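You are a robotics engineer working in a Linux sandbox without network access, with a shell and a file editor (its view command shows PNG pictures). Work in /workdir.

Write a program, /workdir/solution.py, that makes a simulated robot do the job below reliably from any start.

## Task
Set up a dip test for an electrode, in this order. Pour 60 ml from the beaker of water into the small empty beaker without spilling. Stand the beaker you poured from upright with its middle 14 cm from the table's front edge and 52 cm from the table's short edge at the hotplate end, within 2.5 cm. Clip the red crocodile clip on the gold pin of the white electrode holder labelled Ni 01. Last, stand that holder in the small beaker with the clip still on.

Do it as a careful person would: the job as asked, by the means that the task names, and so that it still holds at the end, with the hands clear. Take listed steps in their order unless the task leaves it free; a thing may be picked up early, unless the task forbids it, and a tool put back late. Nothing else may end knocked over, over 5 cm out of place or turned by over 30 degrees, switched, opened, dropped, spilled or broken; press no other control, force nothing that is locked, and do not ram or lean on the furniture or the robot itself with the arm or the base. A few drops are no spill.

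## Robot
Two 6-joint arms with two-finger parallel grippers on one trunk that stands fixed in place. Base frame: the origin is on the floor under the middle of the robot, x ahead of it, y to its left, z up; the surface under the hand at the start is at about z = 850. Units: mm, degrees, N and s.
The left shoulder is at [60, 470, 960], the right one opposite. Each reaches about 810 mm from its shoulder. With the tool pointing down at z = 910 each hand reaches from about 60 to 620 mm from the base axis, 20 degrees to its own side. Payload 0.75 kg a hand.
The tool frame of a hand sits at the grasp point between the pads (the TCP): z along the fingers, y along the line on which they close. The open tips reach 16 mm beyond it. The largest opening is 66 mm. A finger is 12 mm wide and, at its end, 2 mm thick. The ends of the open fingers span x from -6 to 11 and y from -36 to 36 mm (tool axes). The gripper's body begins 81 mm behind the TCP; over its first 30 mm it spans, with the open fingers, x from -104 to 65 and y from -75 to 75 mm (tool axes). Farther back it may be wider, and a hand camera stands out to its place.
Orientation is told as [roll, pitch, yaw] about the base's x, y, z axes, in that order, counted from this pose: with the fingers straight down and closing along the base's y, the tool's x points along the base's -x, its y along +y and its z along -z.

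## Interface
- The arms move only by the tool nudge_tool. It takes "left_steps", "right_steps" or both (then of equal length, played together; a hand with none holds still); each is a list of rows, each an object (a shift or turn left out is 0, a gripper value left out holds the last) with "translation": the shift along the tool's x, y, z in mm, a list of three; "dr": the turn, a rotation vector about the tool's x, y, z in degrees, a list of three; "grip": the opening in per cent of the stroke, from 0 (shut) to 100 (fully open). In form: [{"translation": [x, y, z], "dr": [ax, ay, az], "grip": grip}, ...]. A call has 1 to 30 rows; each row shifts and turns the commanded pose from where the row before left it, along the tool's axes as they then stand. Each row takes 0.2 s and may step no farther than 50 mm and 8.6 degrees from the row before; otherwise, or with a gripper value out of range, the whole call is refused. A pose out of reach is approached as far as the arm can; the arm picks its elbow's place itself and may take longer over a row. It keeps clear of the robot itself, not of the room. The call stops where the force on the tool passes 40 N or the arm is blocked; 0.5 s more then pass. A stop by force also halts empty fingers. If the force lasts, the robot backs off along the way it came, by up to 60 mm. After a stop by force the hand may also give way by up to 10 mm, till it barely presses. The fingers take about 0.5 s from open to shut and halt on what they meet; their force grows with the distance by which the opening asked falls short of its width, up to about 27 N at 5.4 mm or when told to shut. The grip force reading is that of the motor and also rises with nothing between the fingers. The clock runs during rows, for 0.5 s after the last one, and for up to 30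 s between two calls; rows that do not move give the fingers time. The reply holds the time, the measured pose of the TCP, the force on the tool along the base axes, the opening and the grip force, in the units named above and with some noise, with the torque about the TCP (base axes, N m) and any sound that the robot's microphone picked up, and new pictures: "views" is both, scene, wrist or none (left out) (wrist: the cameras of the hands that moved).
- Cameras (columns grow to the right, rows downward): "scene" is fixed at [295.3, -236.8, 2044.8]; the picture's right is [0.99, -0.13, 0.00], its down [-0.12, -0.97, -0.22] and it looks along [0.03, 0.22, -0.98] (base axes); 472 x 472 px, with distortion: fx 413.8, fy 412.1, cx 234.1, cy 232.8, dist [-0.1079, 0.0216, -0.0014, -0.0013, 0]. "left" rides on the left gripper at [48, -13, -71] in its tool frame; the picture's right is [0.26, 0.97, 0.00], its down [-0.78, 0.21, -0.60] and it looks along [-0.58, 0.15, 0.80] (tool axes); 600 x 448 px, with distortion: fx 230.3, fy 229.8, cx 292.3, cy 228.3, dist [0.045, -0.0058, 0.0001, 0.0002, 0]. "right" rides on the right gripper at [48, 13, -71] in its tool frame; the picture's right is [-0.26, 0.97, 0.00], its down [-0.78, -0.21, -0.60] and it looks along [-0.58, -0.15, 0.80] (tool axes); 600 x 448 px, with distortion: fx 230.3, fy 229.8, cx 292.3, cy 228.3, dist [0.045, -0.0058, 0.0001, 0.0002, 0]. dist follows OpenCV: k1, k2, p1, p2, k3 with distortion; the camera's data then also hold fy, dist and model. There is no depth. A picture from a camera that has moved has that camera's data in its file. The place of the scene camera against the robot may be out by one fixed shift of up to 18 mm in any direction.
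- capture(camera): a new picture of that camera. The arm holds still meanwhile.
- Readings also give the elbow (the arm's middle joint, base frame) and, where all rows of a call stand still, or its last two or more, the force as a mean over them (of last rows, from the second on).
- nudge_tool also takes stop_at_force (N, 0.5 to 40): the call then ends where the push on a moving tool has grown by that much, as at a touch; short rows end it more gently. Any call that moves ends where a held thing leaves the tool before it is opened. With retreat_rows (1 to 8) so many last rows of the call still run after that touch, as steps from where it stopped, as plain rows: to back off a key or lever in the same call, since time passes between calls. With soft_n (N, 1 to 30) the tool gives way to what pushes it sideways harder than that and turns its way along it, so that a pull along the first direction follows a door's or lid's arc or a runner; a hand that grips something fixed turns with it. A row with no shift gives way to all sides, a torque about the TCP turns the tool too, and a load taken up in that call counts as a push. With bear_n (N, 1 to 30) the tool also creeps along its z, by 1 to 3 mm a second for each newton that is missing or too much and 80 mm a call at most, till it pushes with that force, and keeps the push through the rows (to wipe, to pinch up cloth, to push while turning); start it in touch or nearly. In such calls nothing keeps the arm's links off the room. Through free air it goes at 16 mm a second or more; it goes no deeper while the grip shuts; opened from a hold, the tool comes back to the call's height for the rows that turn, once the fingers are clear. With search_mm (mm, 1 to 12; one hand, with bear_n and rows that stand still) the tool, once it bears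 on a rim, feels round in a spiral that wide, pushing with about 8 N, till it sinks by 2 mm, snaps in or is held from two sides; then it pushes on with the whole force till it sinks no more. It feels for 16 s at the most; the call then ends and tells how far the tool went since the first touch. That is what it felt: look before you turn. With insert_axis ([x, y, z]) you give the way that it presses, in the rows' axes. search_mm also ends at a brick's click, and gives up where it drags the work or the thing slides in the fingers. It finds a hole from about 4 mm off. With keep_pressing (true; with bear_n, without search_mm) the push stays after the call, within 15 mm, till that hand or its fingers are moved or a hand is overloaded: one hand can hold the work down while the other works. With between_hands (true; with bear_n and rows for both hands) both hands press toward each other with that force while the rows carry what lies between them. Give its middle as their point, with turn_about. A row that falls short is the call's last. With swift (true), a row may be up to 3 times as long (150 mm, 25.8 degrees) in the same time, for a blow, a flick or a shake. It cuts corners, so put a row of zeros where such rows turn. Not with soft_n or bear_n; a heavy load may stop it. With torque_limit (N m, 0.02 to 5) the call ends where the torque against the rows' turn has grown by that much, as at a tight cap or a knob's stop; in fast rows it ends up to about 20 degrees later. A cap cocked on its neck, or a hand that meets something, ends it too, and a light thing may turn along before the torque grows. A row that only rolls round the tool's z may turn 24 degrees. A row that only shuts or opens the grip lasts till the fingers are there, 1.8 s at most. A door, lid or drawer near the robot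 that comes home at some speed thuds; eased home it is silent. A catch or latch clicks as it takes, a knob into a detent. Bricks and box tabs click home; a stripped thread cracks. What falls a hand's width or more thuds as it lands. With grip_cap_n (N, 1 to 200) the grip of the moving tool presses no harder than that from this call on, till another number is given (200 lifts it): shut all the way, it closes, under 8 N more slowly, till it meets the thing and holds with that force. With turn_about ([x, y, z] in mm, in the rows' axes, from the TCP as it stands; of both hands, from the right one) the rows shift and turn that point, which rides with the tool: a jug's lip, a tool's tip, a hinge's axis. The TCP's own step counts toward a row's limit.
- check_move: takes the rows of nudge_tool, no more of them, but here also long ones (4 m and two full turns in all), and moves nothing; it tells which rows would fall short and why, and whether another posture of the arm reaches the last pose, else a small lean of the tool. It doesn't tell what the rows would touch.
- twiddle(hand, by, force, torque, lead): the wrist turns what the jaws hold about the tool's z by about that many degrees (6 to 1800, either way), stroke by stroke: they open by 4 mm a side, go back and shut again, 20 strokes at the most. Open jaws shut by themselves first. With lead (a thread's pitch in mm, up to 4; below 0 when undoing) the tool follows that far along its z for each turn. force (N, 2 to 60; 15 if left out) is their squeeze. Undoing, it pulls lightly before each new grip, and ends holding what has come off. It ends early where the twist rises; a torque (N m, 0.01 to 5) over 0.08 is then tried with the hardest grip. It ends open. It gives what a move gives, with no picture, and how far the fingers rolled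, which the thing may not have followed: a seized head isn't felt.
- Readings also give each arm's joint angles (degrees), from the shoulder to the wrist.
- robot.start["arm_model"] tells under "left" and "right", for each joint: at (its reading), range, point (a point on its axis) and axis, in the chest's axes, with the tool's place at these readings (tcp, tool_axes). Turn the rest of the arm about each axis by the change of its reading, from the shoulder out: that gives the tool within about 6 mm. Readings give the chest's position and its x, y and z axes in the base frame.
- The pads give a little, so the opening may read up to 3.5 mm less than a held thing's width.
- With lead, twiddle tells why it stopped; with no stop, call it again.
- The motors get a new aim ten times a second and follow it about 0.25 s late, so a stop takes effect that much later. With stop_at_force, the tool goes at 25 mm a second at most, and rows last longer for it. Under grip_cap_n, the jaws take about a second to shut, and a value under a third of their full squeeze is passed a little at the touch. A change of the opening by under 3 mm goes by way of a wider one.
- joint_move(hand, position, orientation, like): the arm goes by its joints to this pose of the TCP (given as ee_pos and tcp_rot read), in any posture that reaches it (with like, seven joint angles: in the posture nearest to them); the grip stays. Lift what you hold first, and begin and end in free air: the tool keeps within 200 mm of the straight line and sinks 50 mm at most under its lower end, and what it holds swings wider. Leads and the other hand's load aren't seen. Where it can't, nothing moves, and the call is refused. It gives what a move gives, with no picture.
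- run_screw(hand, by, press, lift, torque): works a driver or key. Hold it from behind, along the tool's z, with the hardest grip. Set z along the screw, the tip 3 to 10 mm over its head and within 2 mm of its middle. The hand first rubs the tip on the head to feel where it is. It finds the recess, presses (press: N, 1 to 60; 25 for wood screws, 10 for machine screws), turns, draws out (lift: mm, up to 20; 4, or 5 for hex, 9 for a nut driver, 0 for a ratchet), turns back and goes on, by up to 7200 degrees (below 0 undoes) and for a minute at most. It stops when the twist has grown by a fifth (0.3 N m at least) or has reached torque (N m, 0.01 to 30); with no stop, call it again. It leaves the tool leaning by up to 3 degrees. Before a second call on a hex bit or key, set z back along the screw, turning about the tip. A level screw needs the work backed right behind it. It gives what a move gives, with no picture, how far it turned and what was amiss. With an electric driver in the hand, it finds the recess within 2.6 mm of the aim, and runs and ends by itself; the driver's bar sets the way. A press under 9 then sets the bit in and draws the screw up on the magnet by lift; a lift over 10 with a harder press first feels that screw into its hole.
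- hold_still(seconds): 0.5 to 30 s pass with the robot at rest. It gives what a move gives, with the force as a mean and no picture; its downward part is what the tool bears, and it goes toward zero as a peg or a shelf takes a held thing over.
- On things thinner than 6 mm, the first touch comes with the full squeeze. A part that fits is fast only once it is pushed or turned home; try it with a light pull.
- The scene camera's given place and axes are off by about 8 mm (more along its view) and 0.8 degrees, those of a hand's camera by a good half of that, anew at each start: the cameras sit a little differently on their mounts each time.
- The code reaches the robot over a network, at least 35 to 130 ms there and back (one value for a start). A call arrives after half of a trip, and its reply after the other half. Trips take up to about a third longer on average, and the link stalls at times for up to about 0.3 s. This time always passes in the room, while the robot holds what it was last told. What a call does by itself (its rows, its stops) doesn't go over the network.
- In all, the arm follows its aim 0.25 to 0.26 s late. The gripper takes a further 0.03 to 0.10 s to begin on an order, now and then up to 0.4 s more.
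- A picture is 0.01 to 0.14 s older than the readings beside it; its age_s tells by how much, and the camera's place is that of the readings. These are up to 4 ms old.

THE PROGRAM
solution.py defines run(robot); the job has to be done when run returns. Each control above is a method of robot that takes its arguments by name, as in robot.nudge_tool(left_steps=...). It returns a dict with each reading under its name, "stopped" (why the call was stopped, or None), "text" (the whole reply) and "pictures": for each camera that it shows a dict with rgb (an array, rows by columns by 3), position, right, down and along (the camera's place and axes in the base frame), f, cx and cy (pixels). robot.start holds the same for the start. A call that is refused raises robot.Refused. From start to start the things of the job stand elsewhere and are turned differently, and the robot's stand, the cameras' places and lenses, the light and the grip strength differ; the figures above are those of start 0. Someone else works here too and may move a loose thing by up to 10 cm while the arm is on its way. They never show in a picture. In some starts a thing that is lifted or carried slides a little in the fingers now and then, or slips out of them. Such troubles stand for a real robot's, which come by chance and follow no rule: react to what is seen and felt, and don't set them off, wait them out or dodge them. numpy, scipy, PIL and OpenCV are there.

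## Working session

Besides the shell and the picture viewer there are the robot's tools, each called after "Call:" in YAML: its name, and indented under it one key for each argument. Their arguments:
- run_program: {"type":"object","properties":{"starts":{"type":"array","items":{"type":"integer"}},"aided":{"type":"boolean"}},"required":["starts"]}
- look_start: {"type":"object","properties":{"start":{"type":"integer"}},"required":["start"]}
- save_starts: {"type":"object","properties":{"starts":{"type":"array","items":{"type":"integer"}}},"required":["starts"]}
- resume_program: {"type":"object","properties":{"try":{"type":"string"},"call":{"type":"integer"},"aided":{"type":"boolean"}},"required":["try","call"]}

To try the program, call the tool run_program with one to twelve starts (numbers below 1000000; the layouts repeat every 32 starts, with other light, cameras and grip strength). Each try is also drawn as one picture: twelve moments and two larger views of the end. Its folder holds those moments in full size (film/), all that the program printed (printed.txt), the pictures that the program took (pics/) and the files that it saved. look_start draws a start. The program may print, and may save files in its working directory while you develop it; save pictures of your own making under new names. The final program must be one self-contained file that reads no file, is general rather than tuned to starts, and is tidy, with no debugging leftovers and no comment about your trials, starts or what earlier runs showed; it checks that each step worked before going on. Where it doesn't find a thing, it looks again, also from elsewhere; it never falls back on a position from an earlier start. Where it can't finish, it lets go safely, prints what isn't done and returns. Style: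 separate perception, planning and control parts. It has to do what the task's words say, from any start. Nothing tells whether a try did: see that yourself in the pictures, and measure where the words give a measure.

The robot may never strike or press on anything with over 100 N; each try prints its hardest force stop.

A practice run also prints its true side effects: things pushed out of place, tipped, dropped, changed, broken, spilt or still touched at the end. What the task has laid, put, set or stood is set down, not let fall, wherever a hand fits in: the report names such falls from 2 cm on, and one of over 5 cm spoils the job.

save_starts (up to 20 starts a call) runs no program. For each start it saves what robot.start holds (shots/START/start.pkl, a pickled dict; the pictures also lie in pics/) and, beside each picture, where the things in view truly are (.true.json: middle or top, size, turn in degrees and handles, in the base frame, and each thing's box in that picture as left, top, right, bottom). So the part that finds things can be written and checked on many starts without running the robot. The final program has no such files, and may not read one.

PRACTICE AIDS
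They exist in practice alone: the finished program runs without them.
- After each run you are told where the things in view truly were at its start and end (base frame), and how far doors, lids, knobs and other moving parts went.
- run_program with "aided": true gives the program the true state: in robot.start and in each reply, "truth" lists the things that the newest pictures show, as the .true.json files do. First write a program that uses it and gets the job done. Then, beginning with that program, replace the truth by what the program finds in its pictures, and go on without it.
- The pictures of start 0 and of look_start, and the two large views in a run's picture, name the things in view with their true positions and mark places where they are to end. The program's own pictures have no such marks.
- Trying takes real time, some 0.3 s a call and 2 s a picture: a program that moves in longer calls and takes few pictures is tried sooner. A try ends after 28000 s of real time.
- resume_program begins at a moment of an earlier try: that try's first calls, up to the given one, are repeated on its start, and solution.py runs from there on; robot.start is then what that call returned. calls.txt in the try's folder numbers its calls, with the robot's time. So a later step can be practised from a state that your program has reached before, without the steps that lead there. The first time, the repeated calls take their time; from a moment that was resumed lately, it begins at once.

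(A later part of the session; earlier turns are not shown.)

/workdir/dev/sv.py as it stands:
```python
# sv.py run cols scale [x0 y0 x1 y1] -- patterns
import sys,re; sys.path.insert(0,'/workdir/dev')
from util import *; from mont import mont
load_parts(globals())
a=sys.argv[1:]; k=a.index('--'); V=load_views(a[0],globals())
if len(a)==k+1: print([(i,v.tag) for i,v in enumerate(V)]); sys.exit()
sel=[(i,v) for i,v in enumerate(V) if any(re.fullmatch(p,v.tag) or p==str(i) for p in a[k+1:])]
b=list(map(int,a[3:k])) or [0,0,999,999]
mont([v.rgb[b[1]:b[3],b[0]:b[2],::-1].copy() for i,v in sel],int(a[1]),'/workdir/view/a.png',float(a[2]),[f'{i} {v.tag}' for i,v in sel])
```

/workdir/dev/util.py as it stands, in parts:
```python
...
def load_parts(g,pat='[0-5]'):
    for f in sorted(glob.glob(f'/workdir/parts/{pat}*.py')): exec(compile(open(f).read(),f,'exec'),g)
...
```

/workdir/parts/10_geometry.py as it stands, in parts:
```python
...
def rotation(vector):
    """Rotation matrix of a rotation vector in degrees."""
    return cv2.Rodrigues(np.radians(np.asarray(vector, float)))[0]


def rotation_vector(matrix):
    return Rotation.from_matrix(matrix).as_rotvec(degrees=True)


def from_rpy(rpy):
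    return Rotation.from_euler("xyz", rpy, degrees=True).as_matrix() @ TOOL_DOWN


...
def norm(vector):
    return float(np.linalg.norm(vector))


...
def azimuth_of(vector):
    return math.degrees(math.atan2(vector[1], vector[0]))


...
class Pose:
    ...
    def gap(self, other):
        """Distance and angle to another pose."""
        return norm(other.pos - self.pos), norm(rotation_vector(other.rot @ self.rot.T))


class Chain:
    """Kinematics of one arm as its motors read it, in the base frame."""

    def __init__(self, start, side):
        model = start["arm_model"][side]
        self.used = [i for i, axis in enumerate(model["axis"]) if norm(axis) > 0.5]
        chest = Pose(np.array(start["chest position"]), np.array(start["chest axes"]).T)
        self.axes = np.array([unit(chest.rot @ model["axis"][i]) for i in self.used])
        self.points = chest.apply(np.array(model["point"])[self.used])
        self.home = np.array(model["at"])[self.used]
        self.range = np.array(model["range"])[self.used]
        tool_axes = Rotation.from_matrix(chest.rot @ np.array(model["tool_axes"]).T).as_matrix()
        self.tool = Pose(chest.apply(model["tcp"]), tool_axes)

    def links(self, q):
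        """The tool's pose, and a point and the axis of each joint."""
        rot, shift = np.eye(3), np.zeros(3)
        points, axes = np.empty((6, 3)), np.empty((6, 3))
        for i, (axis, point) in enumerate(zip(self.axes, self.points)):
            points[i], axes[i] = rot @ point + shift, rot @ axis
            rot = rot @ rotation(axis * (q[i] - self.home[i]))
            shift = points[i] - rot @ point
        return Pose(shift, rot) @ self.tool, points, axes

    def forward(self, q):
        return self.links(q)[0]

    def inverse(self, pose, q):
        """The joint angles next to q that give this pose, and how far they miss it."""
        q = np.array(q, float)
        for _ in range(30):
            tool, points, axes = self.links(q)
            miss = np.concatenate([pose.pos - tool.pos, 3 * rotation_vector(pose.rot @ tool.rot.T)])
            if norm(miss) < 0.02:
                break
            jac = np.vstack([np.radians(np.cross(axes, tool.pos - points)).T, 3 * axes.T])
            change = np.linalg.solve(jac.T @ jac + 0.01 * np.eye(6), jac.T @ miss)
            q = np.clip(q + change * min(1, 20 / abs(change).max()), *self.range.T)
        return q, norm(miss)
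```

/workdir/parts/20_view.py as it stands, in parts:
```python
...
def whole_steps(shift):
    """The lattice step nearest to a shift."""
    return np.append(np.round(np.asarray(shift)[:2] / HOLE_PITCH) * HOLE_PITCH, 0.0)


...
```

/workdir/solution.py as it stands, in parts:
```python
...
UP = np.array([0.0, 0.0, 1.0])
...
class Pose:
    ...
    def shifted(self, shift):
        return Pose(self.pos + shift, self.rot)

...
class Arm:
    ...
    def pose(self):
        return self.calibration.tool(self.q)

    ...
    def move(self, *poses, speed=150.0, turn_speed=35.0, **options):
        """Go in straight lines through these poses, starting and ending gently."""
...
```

Call:
resume_program:
  try: "013_start9"
  call: 81
  aided: true

```text
start 9: the program crashed; ended at 88 s after 1 calls; force stops 1, the hardest at 40 N; side effects: none; picture: runs/014_start9/film.png
truly, at the start (base frame, mm): rinse beaker middle [462.0, 191.0, 892.0], turned 17.0 degrees; small beaker middle [437.0, 84.0, 886.0], turned 169.0 degrees; optical table front edge top [375.0, 80.0, 850.0], turned -90.0 degrees; red crocodile clip middle [521.0, -171.0, 855.0], turned 0.0 degrees; electrode holder middle [441.0, -90.0, 856.0], turned -90.0 degrees
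truly, at the end (base frame, mm): rinse beaker middle [462.0, 191.0, 892.0], turned 17.0 degrees; small beaker middle [437.0, 84.0, 886.0], turned 169.0 degrees; optical table front edge top [375.0, 80.0, 850.0], turned -90.0 degrees; red crocodile clip middle [359.0, -95.0, 858.0], turned -89.0 degrees; electrode holder middle [432.0, -89.0, 857.0], turned -89.0 degrees; red lead middle [532.0, -320.0, 852.0]; paper strip middle [698.0, -18.0, 850.0], its own corners [[668.0, 254.0, 850.0], [669.0, -290.0, 850.0], [727.0, -290.0, 850.0], [726.0, 254.0, 850.0]], 100% lying open
truly, parts that move: stirring speed knob turns from 0 (shut) to 280 (open) degrees: 0 at the start, 0 to 0 on the way, 0 at the end; heat knob turns from 0 (shut) to 280 (open) degrees: 0 at the start, 0 to 0 on the way, 0 at the end; potentiostat power button slides from 0 (shut) to 2 (open) mm: -0 at the start, -0 to -0 on the way, -0 at the end; potentiostat run button slides from 0 (shut) to 2 (open) mm: -0 at the start, -0 to -0 on the way, -0 at the end
23.0, 11.0, 52.0]
    8 electrode [ 453.5 -102.5    6. ] -90.0 88 [15.0, 15.0, 118.0]
11 [-0.   0.3 -1.3] [-11.  -13.1  -0.6]
    11 red croco [ 372.5 -107.5    7. ] -90.0 90 [23.0, 11.0, 52.0]
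    11 electrode [ 453.5 -102.5    6. ] -90.0 88 [15.0, 15.0, 118.0]
14 [-0.3 -0.4 -0.2] [-12.2 -14.7  -0.7]
    14 red croco [ 375.5 -108.5    8. ] -90.0 90 [23.0, 11.0, 52.0]
    14 electrode [ 453.5 -102.5    6. ] -90.0 88 [15.0, 15.0, 118.0]
17 [-0.8  0.2 -0.7] [-12.4 -13.7  -1. ]
    17 red croco [ 377.5 -107.5    7. ] -90.0 90 [23.0, 11.0, 52.0]
    17 electrode [ 453.5 -102.5    6. ] -90.0 88 [15.0, 15.0, 118.0]
  !! 73 None snap ['heard: snap']
20 [-0.8 -0.1 -0.1] [-12.2 -14.   -0.5]
    20 red croco [ 381.5 -108.5    8. ] -90.0 90 [23.0, 11.0, 52.0]
    20 electrode [ 455.5 -101.5    7. ] -90.0 90 [15.0, 15.0, 118.0]
    pull red croco [ 371.5 -107.5    8. ] -90.0 90 [23.0, 11.0, 52.0]
    pull electrode [ 445.5 -101.5    7. ] -90.0 90 [15.0, 15.0, 118.0]
------ live from here
    open red croco [ 371.5 -107.5    8. ] -89.0 90 [23.0, 11.0, 52.0]
    open electrode [ 444.5 -101.5    7. ] -89.0 90 [15.0, 15.0, 118.0]
call 81
  !! 82 stopped in row 10 (left hand): the force on the tool passed its limit at 40 N (the readings are from after the stop); the commanded pose is now the measured one None []
Traceback (most recent call last):
  File "solution.py", line 671, in run
    try: go(Spy(robot))
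         ~~^^^^^^^^^^^^
  File "solution.py", line 706, in go
    W=camera_pose(L,at_height([300,260,0],170),at_height([420,0,0],90)); L.move(L.pose.shifted(UP*150),W)
                                                                         ~~~~~~^^^^^^^^^^^^^^^^^^^^^^^^^^
  File "solution.py", line 603, in move
    self.follow([stops[leg].toward(stops[leg + 1], place - leg) for leg, place in zip(legs, places)], **options)
    ~~~~~~~~~~~^^^^^^^^^^^^^^^^^^^^^^^^^^^^^^^^^^^^^^^^^^^^^^^^^^^^^^^^^^^^^^^^^^^^^^^^^^^^^^^^^^^^^^^^^^^^^^^^^
  File "solution.py", line 592, in follow
    raise Failure(f"the {self.side} arm was stopped: {self.reply['stopped']}")
<run_path>.Failure: the left arm was stopped: stopped in row 10 (left hand): the force on the tool passed its limit at 40 N (the readings are from after the stop); the commanded pose is now the measured one
```

```bash
cd /workdir; python3 - <<'E'
s=open('dev/e9.py').read()
s=s.replace("L.move(L.pose.shifted(UP*150),W)\n    R.move(R.pose.shifted(UP*60))","R.move(R.pose.shifted(np.array([0,-120,60.]))); L.move(L.pose.shifted(np.array([-40,0,40.])),L.pose.shifted(np.array([-70,0,150.])),W)")
open('dev/e9.py','w').write(s)
E
cat parts/[0-6]*.py dev/dev_common.py dev/e9.py > solution.py
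```

```text
(no output)
```

Call:
resume_program:
  try: "013_start9"
  call: 81
  aided: true

```text
start 9: the program ran to its end; ended at 151 s after 51 calls; force stops 0; side effects: none; picture: runs/015_start9/film.png
truly, at the start (base frame, mm): rinse beaker middle [462.0, 191.0, 892.0], turned 17.0 degrees; small beaker middle [437.0, 84.0, 886.0], turned 169.0 degrees; optical table front edge top [375.0, 80.0, 850.0], turned -90.0 degrees; red crocodile clip middle [521.0, -171.0, 855.0], turned 0.0 degrees; electrode holder middle [441.0, -90.0, 856.0], turned -90.0 degrees
truly, at the end (base frame, mm): rinse beaker middle [462.0, 191.0, 892.0], turned 17.0 degrees; small beaker middle [437.0, 83.0, 886.0], turned 169.0 degrees; optical table front edge top [375.0, 80.0, 850.0], turned -90.0 degrees; red crocodile clip middle [423.0, 37.0, 971.0], turned 174.0 degrees; electrode holder middle [436.0, 72.0, 907.0], turned 175.0 degrees; red lead middle [536.0, -236.0, 865.0]; paper strip middle [698.0, -18.0, 850.0], its own corners [[668.0, 254.0, 850.0], [669.0, -290.0, 850.0], [727.0, -290.0, 850.0], [726.0, 254.0, 850.0]], 100% lying open; paper strip middle [821.0, -30.0, 850.0], its own corners [[795.0, 242.0, 850.0], [794.0, -302.0, 850.0], [848.0, -302.0, 850.0], [849.0, 242.0, 850.0]], 100% lying open; webcam middle [739.0, -348.0, 909.0], turned -90.0 degrees
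3 -0.4 -0.2] [-12.2 -14.7  -0.7]
    14 red croco [ 375.5 -108.5    8. ] -90.0 90 [23.0, 11.0, 52.0]
    14 electrode [ 453.5 -102.5    6. ] -90.0 88 [15.0, 15.0, 118.0]
17 [-0.8  0.2 -0.7] [-12.4 -13.7  -1. ]
    17 red croco [ 377.5 -107.5    7. ] -90.0 90 [23.0, 11.0, 52.0]
    17 electrode [ 453.5 -102.5    6. ] -90.0 88 [15.0, 15.0, 118.0]
  !! 73 None snap ['heard: snap']
20 [-0.8 -0.1 -0.1] [-12.2 -14.   -0.5]
    20 red croco [ 381.5 -108.5    8. ] -90.0 90 [23.0, 11.0, 52.0]
    20 electrode [ 455.5 -101.5    7. ] -90.0 90 [15.0, 15.0, 118.0]
    pull red croco [ 371.5 -107.5    8. ] -90.0 90 [23.0, 11.0, 52.0]
    pull electrode [ 445.5 -101.5    7. ] -90.0 90 [15.0, 15.0, 118.0]
------ live from here
    open red croco [ 371.5 -107.5    8. ] -89.0 90 [23.0, 11.0, 52.0]
    open electrode [ 444.5 -101.5    7. ] -89.0 90 [15.0, 15.0, 118.0]
call 81
[  60.2   18.8   92.3  -34.    53.8 -105.6]
13.6
    hgrip red croco [ 370.5 -107.5    8. ] -90.0 89 [23.0, 11.0, 52.0]
    hgrip electrode [ 444.5 -100.5    7. ] -90.0 89 [15.0, 15.0, 118.0]
    hlift red croco [ 369.5 -106.5  119. ] -90.0 89 [23.0, 11.0, 52.0]
    hlift electrode [ 443.5 -100.5  118. ] -90.0 89 [15.0, 15.0, 118.0]
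[  60.3   17.4   88.5  -31.8   58.6 -108.7] [ 36.1  20.9  95.3 -85.4 -48.1  65.7] 0.000311933806215984
    turn red croco [460.5 -41.5 155. ] -118.0 85 [23.0, 11.0, 52.0]
    turn electrode [530.5 -66.5 154. ] -118.0 85 [15.0, 15.0, 118.0]
[ 52.2  18.7  90.7 -49.1  23.3 -51.1]
    turn red croco [470.5 -12.5 207. ] 170.0 51 [23.0, 11.0, 52.0]
    turn electrode [531.5 -20.5 165. ] 171.0 51 [15.0, 15.0, 118.0]
[ 44.2  19.6  93.1 -67.9 -12.6   8. ]
    turn red croco [436.5 -36.5 214. ] 176.0 18 [23.0, 11.0, 52.0]
    turn electrode [444.5 -14.5 143. ] 176.0 18 [15.0, 15.0, 118.0]
[ 36.1  20.9  95.2 -86.3 -48.5  66.4]
    hover red croco [440.5  33.5 214. ] 176.0 18 [23.0, 11.0, 52.0]
    hover electrode [448.5  55.5 144. ] 176.0 18 [15.0, 15.0, 118.0]
    in red croco [441.5  31.5 131. ] 176.0 19 [23.0, 11.0, 52.0]
    in electrode [449.5  54.5  61. ] 177.0 19 [15.0, 15.0, 118.0]
    open red croco [437.5  24.5 121. ] 174.0 30 [23.0, 11.0, 52.0]
    open electrode [449.5  59.5  57. ] 175.0 30 [15.0, 15.0, 118.0]
    back red croco [435.5  24.5 121. ] 174.0 30 [23.0, 11.0, 52.0]
    back electrode [448.5  59.5  57. ] 175.0 30 [15.0, 15.0, 118.0]
    end red croco [435.5  24.5 121. ] 174.0 30 [23.0, 11.0, 52.0]
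    end electrode [448.5  59.5  57. ] 175.0 30 [15.0, 15.0, 118.0]
```

```bash
cd /workdir; python3 dev/sv.py 015_start9 4 .75 -- habove hat hgrip hlift hturn0 hturn1 hturn2 hover hin hopen hback Lhturn1 Lhin Lhopen Lend
```

```text
(no output)
```

View /workdir/view/a.png

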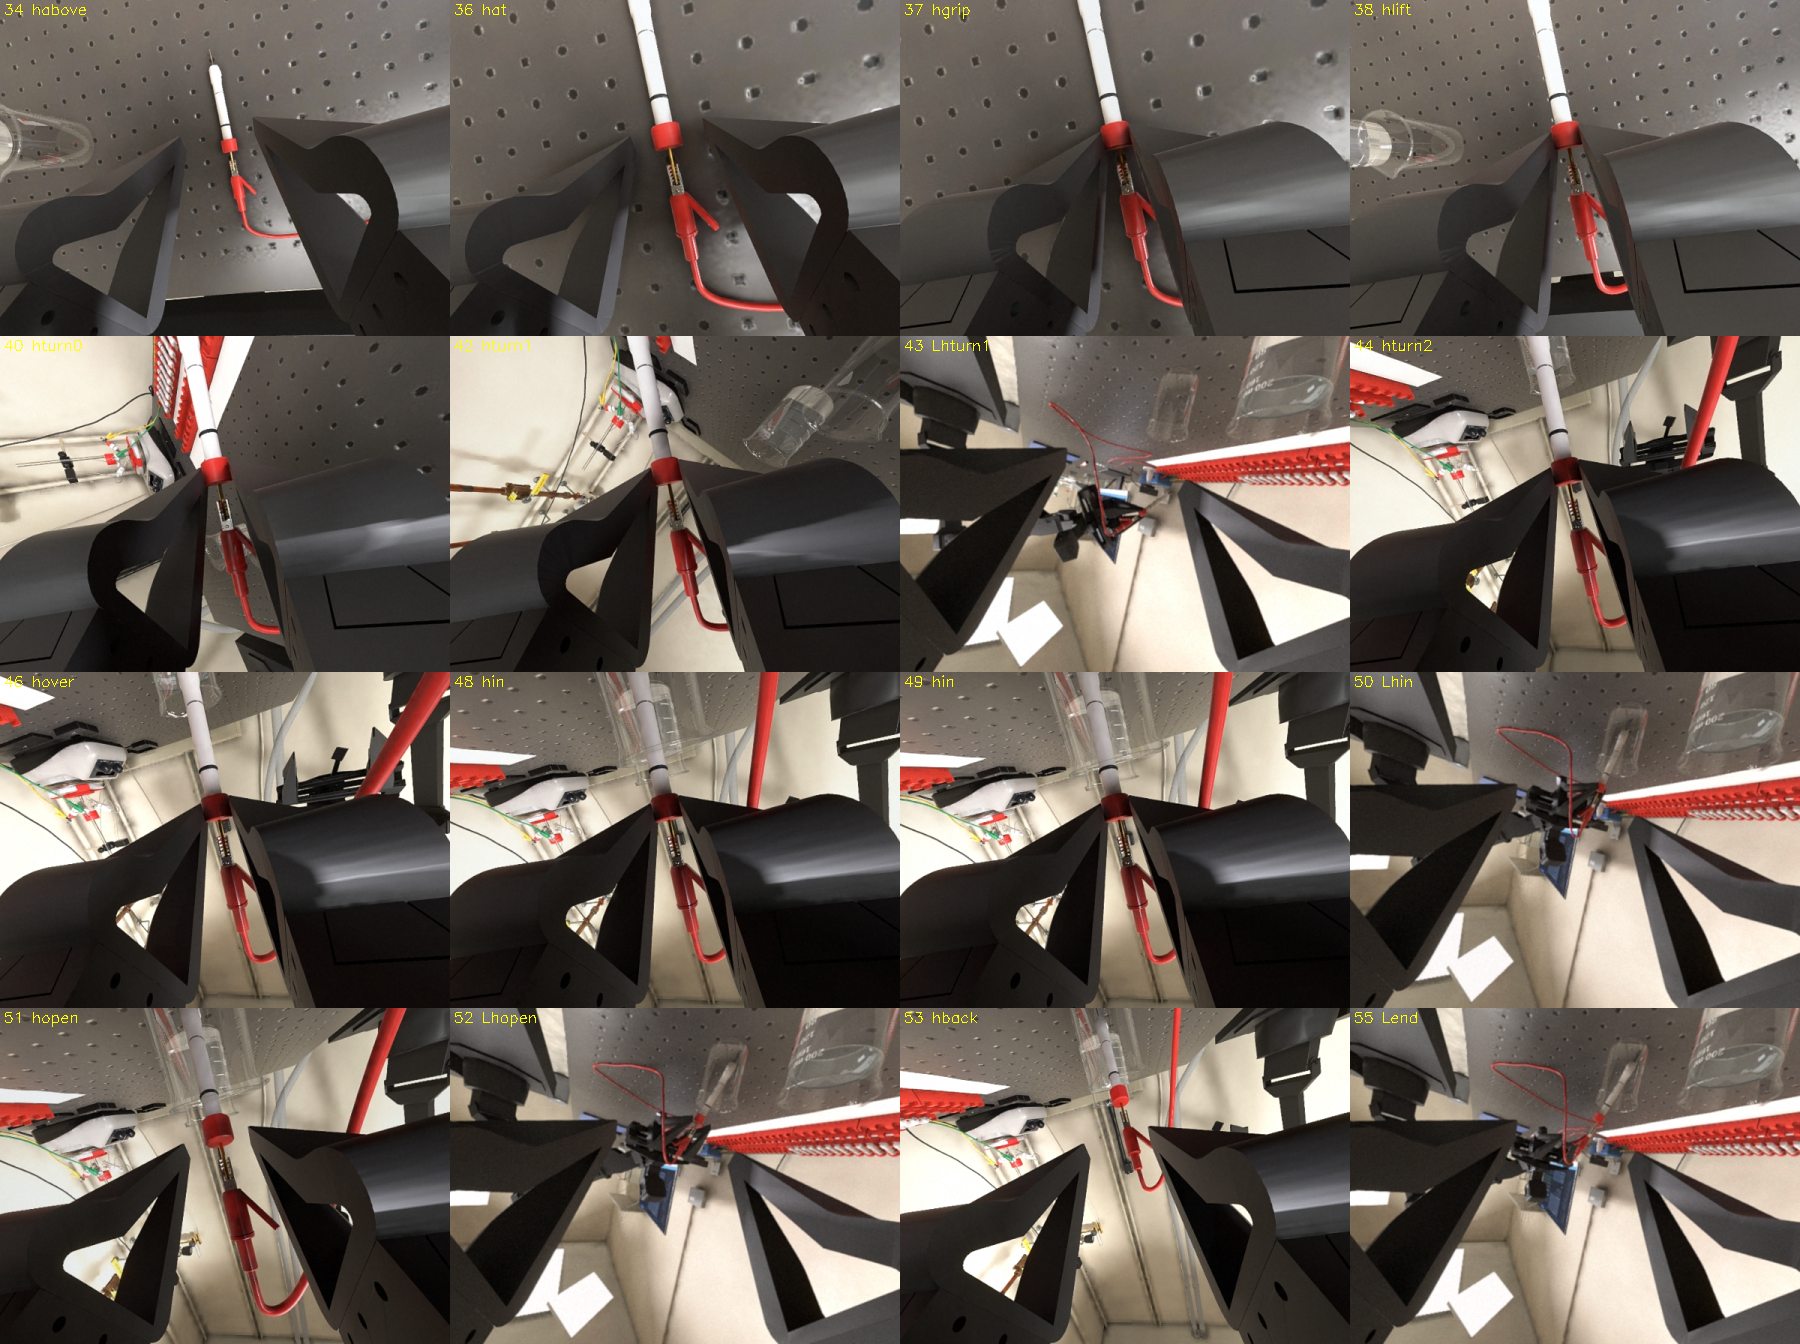

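View /workdir/runs/015_start9/film.png

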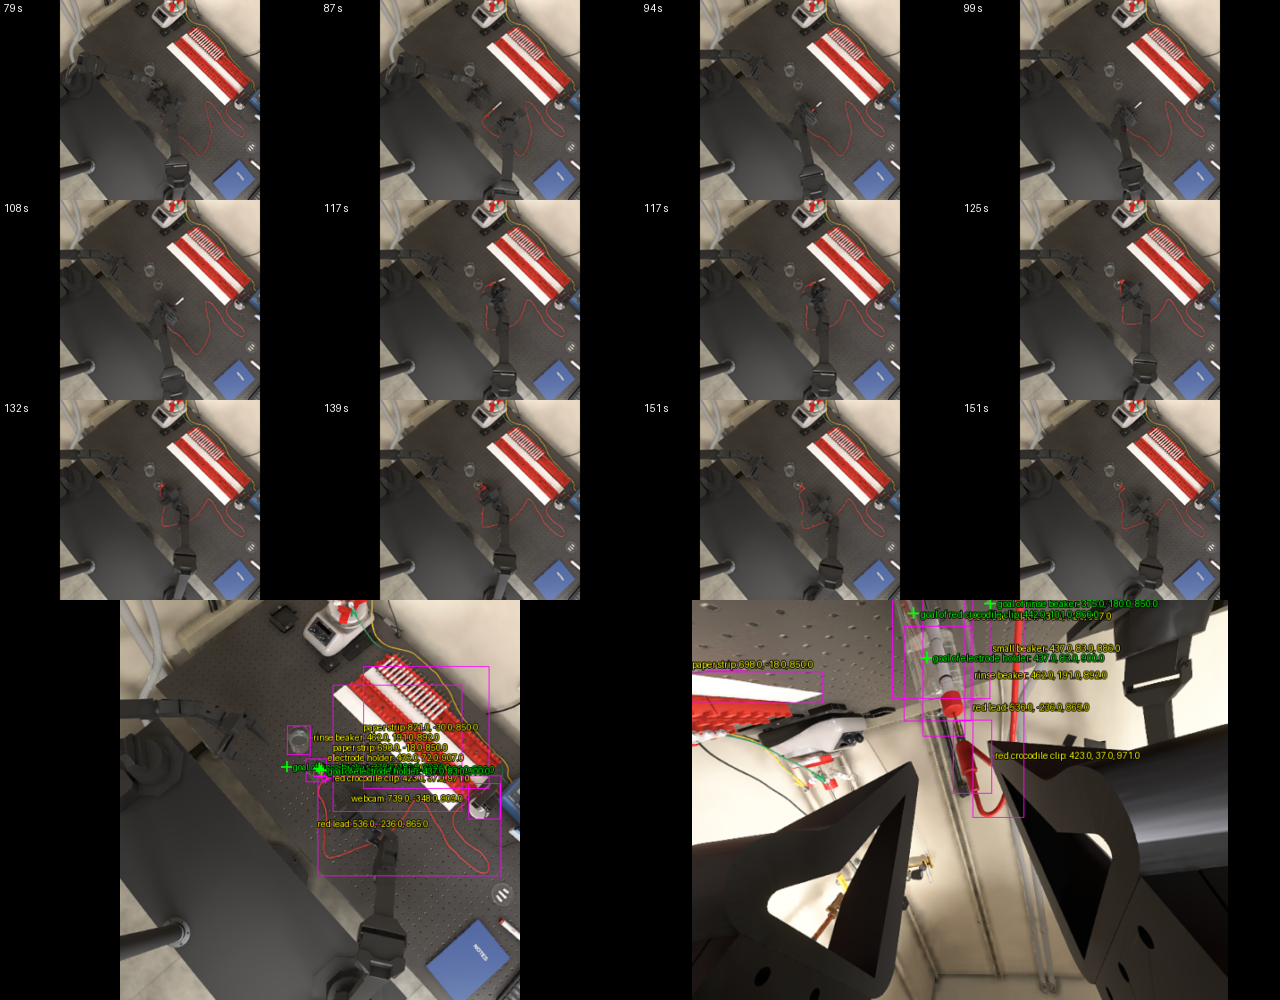

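```bash
cd /workdir; cat > /tmp/a.py <<'E'
import sys; sys.path.insert(0,'dev')
from util import *
load_parts(globals())
np.set_printoptions(precision=3)
for s in (9,2):
  d=pickle.load(open(f'shots/{s}/start.pkl','rb'))
  for side in ('left','right'):
    c=Chain(d,side); t,p,a=c.links(np.zeros(6))
    print(side,c.home,'\n',np.hstack([p,a]),'\n',t.pos,'\n',t.rot)
print(d['arm_model']['left'])
E
python3 /tmp/a.py; python3 - <<'E'
import pickle,numpy as np
np.set_printoptions(precision=1,suppress=True)
for s in range(32):
    d=pickle.load(open(f'/workdir/shots/{s}/start.pkl','rb')); print(s,np.array(d['left_joint angles']),np.array(d['right_joint angles']),d['left_tcp_rot'],d['chest position']) if s in (0,2,3,6,20,24) else 0
E
```

```text
left [ 59.71  11.8   61.88  -0.01 107.04  59.67] 
 [[  59.8    470.     911.9      0.       0.      -1.   ]
 [  59.8    470.     959.9     -0.       1.       0.   ]
 [ 119.368  470.052 1259.922   -0.       1.       0.   ]
 [ 119.382  470.009 1459.967   -0.      -0.      -1.   ]
 [ 119.46   470.038 1559.879   -0.       1.       0.   ]
 [ 119.447  469.961 1664.587   -0.       0.      -1.   ]] 
 [ 119.364  470.011 1759.595] 
 [[ 1.     0.001 -0.001]
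 [-0.001  1.    -0.   ]
 [ 0.001  0.     1.   ]]
right [ 60.75  23.9   43.52   0.07 113.37  60.69] 
 [[  59.8   -470.     911.8      0.       0.       1.   ]
 [  59.8   -470.     959.9     -0.       1.       0.   ]
 [ 119.416 -469.985 1259.875   -0.       1.      -0.   ]
 [ 119.398 -469.971 1459.843    0.       0.       1.   ]
 [ 119.405 -469.939 1559.868   -0.       1.       0.   ]
 [ 119.399 -469.953 1664.578    0.      -0.       1.   ]] 
 [ 119.372 -470.056 1759.588] 
 [[ 1.    -0.001 -0.001]
 [ 0.001  1.    -0.   ]
 [ 0.001  0.     1.   ]]
left [-46.32 -15.17  94.54  -0.04 102.25 -46.33] 
 [[  60.     470.     911.9      0.       0.      -1.   ]
 [  60.     470.     960.      -0.       1.       0.   ]
 [ 119.565  469.996 1259.966   -0.       1.      -0.   ]
 [ 119.556  470.047 1459.958    0.       0.      -1.   ]
 [ 119.496  469.968 1559.926   -0.       1.       0.   ]
 [ 119.432  470.021 1664.666   -0.       0.      -1.   ]] 
 [ 119.322  470.012 1759.702] 
 [[ 1.     0.001 -0.001]
 [-0.001  1.    -0.   ]
 [ 0.001  0.     1.   ]]
right [ 59.8   12.12  61.41   0.15 107.05  59.77] 
 [[  60.    -470.     912.       0.       0.       1.   ]
 [  60.    -470.     960.      -0.       1.       0.   ]
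 [ 119.601 -470.006 1260.001   -0.       1.      -0.   ]
 [ 119.591 -470.064 1459.96    -0.      -0.       1.   ]
 [ 119.544 -470.024 1559.971    0.       1.       0.   ]
 [ 119.577 -470.004 1664.777    0.      -0.       1.   ]] 
 [ 119.486 -469.993 1759.781] 
 [[ 1.    -0.001 -0.001]
 [ 0.001  1.    -0.   ]
 [ 0.001  0.     1.   ]]
{'at': [-46.32, -15.17, 0.0, 94.54, -0.04, 102.25, -46.33], 'range': [[-175.0, 175.0], [-104.0, 70.0], [0.0, 0.0], [2.0, 178.0], [-175.0, 175.0], [-105.0, 126.0], [-175.0, 175.0]], 'point': [[60.0, 470.0, -48.1], [60.0, 470.0, 0.0], [60.0, 470.0, 0.0], [45.5, 454.8, 305.1], [181.2, 597.0, 342.0], [249.1, 668.0, 360.5], [247.0, 666.0, 255.8]], 'axis': [[0.0, 0.0, -1.0], [-0.7233, 0.6906, 0.0], [0.0, 0.0, 0.0], [-0.7233, 0.6906, 0.0], [-0.6787, -0.7108, -0.1845], [-0.7234, 0.6905, 0.0008], [0.0201, 0.0199, 0.9996]], 'slides': [False, False, False, False, False, False, False], 'tcp': [245.2, 664.1, 160.8], 'tool_axes': [[-0.9998, -0.0006, 0.0193], [-0.001, 0.9998, -0.0199], [-0.0193, -0.0199, -0.9996]]}
0 [ 50.1   9.3   0.   65.4   0.  106.1  50.1] [ 60.2  17.7   0.   53.2   0.  109.8  60.1] [0.6, 0.4, 0.0] [0.0, 0.0, 960.1]
2 [-46.3 -15.2   0.   94.5   0.  102.3 -46.3] [ 59.8  12.1   0.   61.4   0.2 107.1  59.8] [-1.1, 1.1, 0.0] [-0.0, -0.0, 960.0]
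3 [ 59.7  11.9   0.   61.7   0.  107.1  59.6] [ 59.7  14.3   0.   52.4   0.  114.   59.6] [0.6, 0.3, 0.0] [-0.2, 0.2, 960.1]
6 [-36.2 -15.2   0.   95.1  -0.1 101.8 -36.2] [ 49.2   2.5   0.   67.7   0.  110.5  49.1] [-1.0, 1.4, 0.0] [0.1, -0.1, 960.0]
20 [-42.7 -15.2   0.   94.8   0.  102.  -42.7] [ 59.8  12.1   0.   61.4   0.  107.2  59.7] [-1.1, 1.1, 0.1] [-0.0, -0.1, 960.1]
24 [ 49.9  10.6   0.   56.3   0.  113.6  49.8] [ 60.   15.1   0.   57.1   0.  108.5  60. ] [0.4, 0.3, -0.1] [0.1, -0.1, 959.9]
```

```bash
cd /workdir; mkdir -p old; cp -r parts old/parts_v1; python3 - <<'E'
s=open('parts/10_geometry.py').read()
s=s[:s.index('class Chain:')]
s+='''class Chain:
    """Kinematics of one arm as its motors read it, in the base frame."""

    def __init__(self, start, side):
        model = start["arm_model"][side]
        self.used = [i for i, axis in enumerate(model["axis"]) if norm(axis) > 0.5]
        self.range = np.array(model["range"])[self.used]
        _, shoulder, elbow, _, wrist, _ = np.array(model["point"])[self.used]
        sense = round(model["axis"][0][2])
        swing, rise = np.array(model["at"])[self.used[:2]] * [sense, 1]
        self.upper = rotation([0, -rise, 0]) @ rotation([0, 0, -swing]) @ (elbow - shoulder) * [1, 0, 1]
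        self.forearm, self.hand = norm(wrist - elbow), norm(model["tcp"] - wrist)
        self.shoulder = shoulder + start["chest position"]
        self.senses = np.array([sense, 1, 1, sense, 1, sense])

    def links(self, q):
        """The tool's pose, and a point and the axis of each joint."""
        axes = np.eye(3)[[2, 1, 1, 2, 1, 2]] * self.senses[:, None]
        points = np.array([0 * UP, 0 * UP, self.upper, self.forearm * UP, 0 * UP, 0 * UP])
        rot, point = np.eye(3), self.shoulder
        for i, angle in enumerate(q):
            turn = rotation(axes[i] * angle)
            point = points[i] = point + rot @ points[i]
            axes[i], rot = rot @ axes[i], rot @ turn
        return Pose(point + self.hand * rot[:, 2], rot), points, axes

    def forward(self, q):
        return self.links(q)[0]

    def inverse(self, pose):
        """The postures, elbow up, that give this pose: one for each bend of the wrist."""
        wrist = pose.pos - self.hand * pose.rot[:, 2] - self.shoulder
        span, upper = norm(wrist), norm(self.upper)
        if not 60 < span < upper + self.forearm:
            return []
        line = math.degrees(math.acos(wrist[2] / span))
        below = math.degrees(math.acos((span ** 2 + upper ** 2 - self.forearm ** 2) / (2 * span * upper)))
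        beyond = math.degrees(math.acos((span ** 2 + self.forearm ** 2 - upper ** 2) / (2 * span * self.forearm)))
        swing, rise = azimuth_of(wrist), line - below - azimuth_of(self.upper[::-2])
        rest = rotation([0, -line - beyond, 0]) @ rotation([0, 0, -swing]) @ pose.rot
        bend = math.degrees(math.acos(np.clip(rest[2, 2], -1, 1)))
        return [self.senses * [swing, rise, line + beyond - rise, azimuth_of(way * rest[:, 2]),
                               way * bend, azimuth_of(way * rest[2] * [-1, 1, 1])] for way in (1, -1)]

    def room(self, q):
        """How far the posture stays within the joints' ranges."""
        return min((q - self.range[:, 0]).min(), (self.range[:, 1] - q).min())


def nearest(postures, q):
    return min(postures, key=lambda posture: abs(posture - q).sum(), default=None)


class Calibration:
    """How a hand truly lies for given readings: joint offsets, camera mount and table shift."""

    SPREAD = np.array([0.7, 0.5, 0.6, 2.2, 1.4, 2.6, 5, 5, 5, 0.2, 0.2, 0.2, 60, 60, 4])

    def __init__(self, chain, mount):
        self.chain, self.nominal_mount = chain, mount
        self.values, self.expected, self.spread = np.zeros(15), np.zeros(15), self.SPREAD.copy()
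        self.sightings = []
        self.leftover = np.zeros(6)

    def mount(self, values=None):
        values = self.values if values is None else values
        return Pose(self.nominal_mount.pos + values[6:9], rotation(values[9:12]) @ self.nominal_mount.rot)

    def modelled(self, q, values):
        return self.chain.forward(q + values[:6]).shifted(values[12:])

    def tool(self, q):
        """The tool's true pose at these readings."""
        pose = self.modelled(q, self.values)
        return Pose(pose.pos + self.leftover[:3], rotation(self.leftover[3:]) @ pose.rot)

    def postures(self, pose):
        """The joint readings at which the tool truly has this pose."""
        plain = Pose(pose.pos - self.leftover[:3] - self.values[12:], rotation(-self.leftover[3:]) @ pose.rot)
        postures = [q - self.values[:6] for q in self.chain.inverse(plain)]
        return [q for q in postures if self.chain.room(q) > 1]

    def misfit(self, q, camera, values):
        seen, modelled = camera @ self.mount(values).inverse(), self.modelled(q, values)
        return np.concatenate([seen.pos - modelled.pos, rotation_vector(seen.rot @ modelled.rot.T)])

    def set_mount_shift(self, shift):
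        self.values[6:9] = self.expected[6:9] = shift
        self.spread[6:9] = 0.1
        self.refit()
        self.leftover = np.zeros(6)

    def add(self, q, camera, lasting=True):
        """Take in a true camera pose; with a load in the hand it only corrects the present posture."""
        if lasting:
            self.sightings = self.sightings[:8] + self.sightings[8:][-7:] + [(q, camera)]
            self.refit()
        self.leftover = self.misfit(q, camera, self.values)

    def shift_table(self, shift):
        self.values[12:] += shift
        self.expected[12:] += shift
        self.sightings = [(q, camera.shifted(shift)) for q, camera in self.sightings]

    def refit(self):
        def residuals(values):
            misfits = np.array([self.misfit(q, camera, values) for q, camera in self.sightings])
            misfits[:, :3] -= [whole_steps(misfit) for misfit in misfits]
            return np.concatenate([(misfits / [0.7, 0.7, 0.9, 0.15, 0.15, 0.15]).ravel(),
                                   (values - self.expected) / self.spread])
        if self.sightings:
            self.values = least_squares(residuals, self.values, x_scale=self.spread, max_nfev=4).x
'''
open('parts/10_geometry.py','w').write(s)
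E
cat > /tmp/a.py <<'E'
import sys; sys.path.insert(0,'dev')
from util import *
load_parts(globals())
np.set_printoptions(precision=3)
R=pickle.load(open('runs/015_start9/rec.pkl','rb'))
for side in ('left','right'):
    c=Chain(R[0][1],side); print(c.upper,c.forearm,c.hand,c.shoulder)
    E=[]
    for k,d in R:
        q=np.array(d[side+'_joint angles'])[c.used]; P=Pose(np.array(d[side+'_ee_pos']),from_rpy(d[side+'_tcp_rot']))
        E.append([*c.forward(q).gap(P),abs(nearest(c.inverse(c.forward(q)),q)-q).max(),*(c.forward(q).pos-P.pos)])
    print(np.max(E,0),np.mean(E,0))
t=time.time(); [c.inverse(P) for i in range(1000)]; print(time.time()-t); t=time.time(); [c.forward(q) for i in range(1000)]; print(time.time()-t)
E
python3 /tmp/a.py
```

```text
[ 59.568   0.    300.022] 299.95773035546193 199.71572296642043 [ 59.8 470.  959.9]Traceback (most recent call last):
  File "/tmp/a.py", line 10, in <module>
    q=np.array(d[side+'_joint angles'])[c.used]; P=Pose(np.array(d[side+'_ee_pos']),from_rpy(d[side+'_tcp_rot']))
               ~^^^^^^^^^^^^^^^^^^^^^^
KeyError: 'left_joint angles'
```

```bash
cd /workdir; sed -i 's/for k,d in R:/for k,d in [r for r in R if r[0]!="capture"]:/' /tmp/a.py; python3 /tmp/a.py
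```

```text
[ 59.568   0.    300.022] 299.95773035546193 199.71572296642043 [ 59.8 470.  959.9]
[1.32  0.191 0.    0.442 0.479 0.732] [ 0.49   0.105  0.    -0.25  -0.017 -0.113]
[ 59.616   0.    299.975] 299.9933665933299 199.72005407569867 [  59.8 -470.   959.9]
[1.068 0.188 0.    0.467 0.58  0.525] [ 0.483  0.098  0.    -0.176  0.012 -0.118]
0.03181648254394531
0.07170844078063965
```

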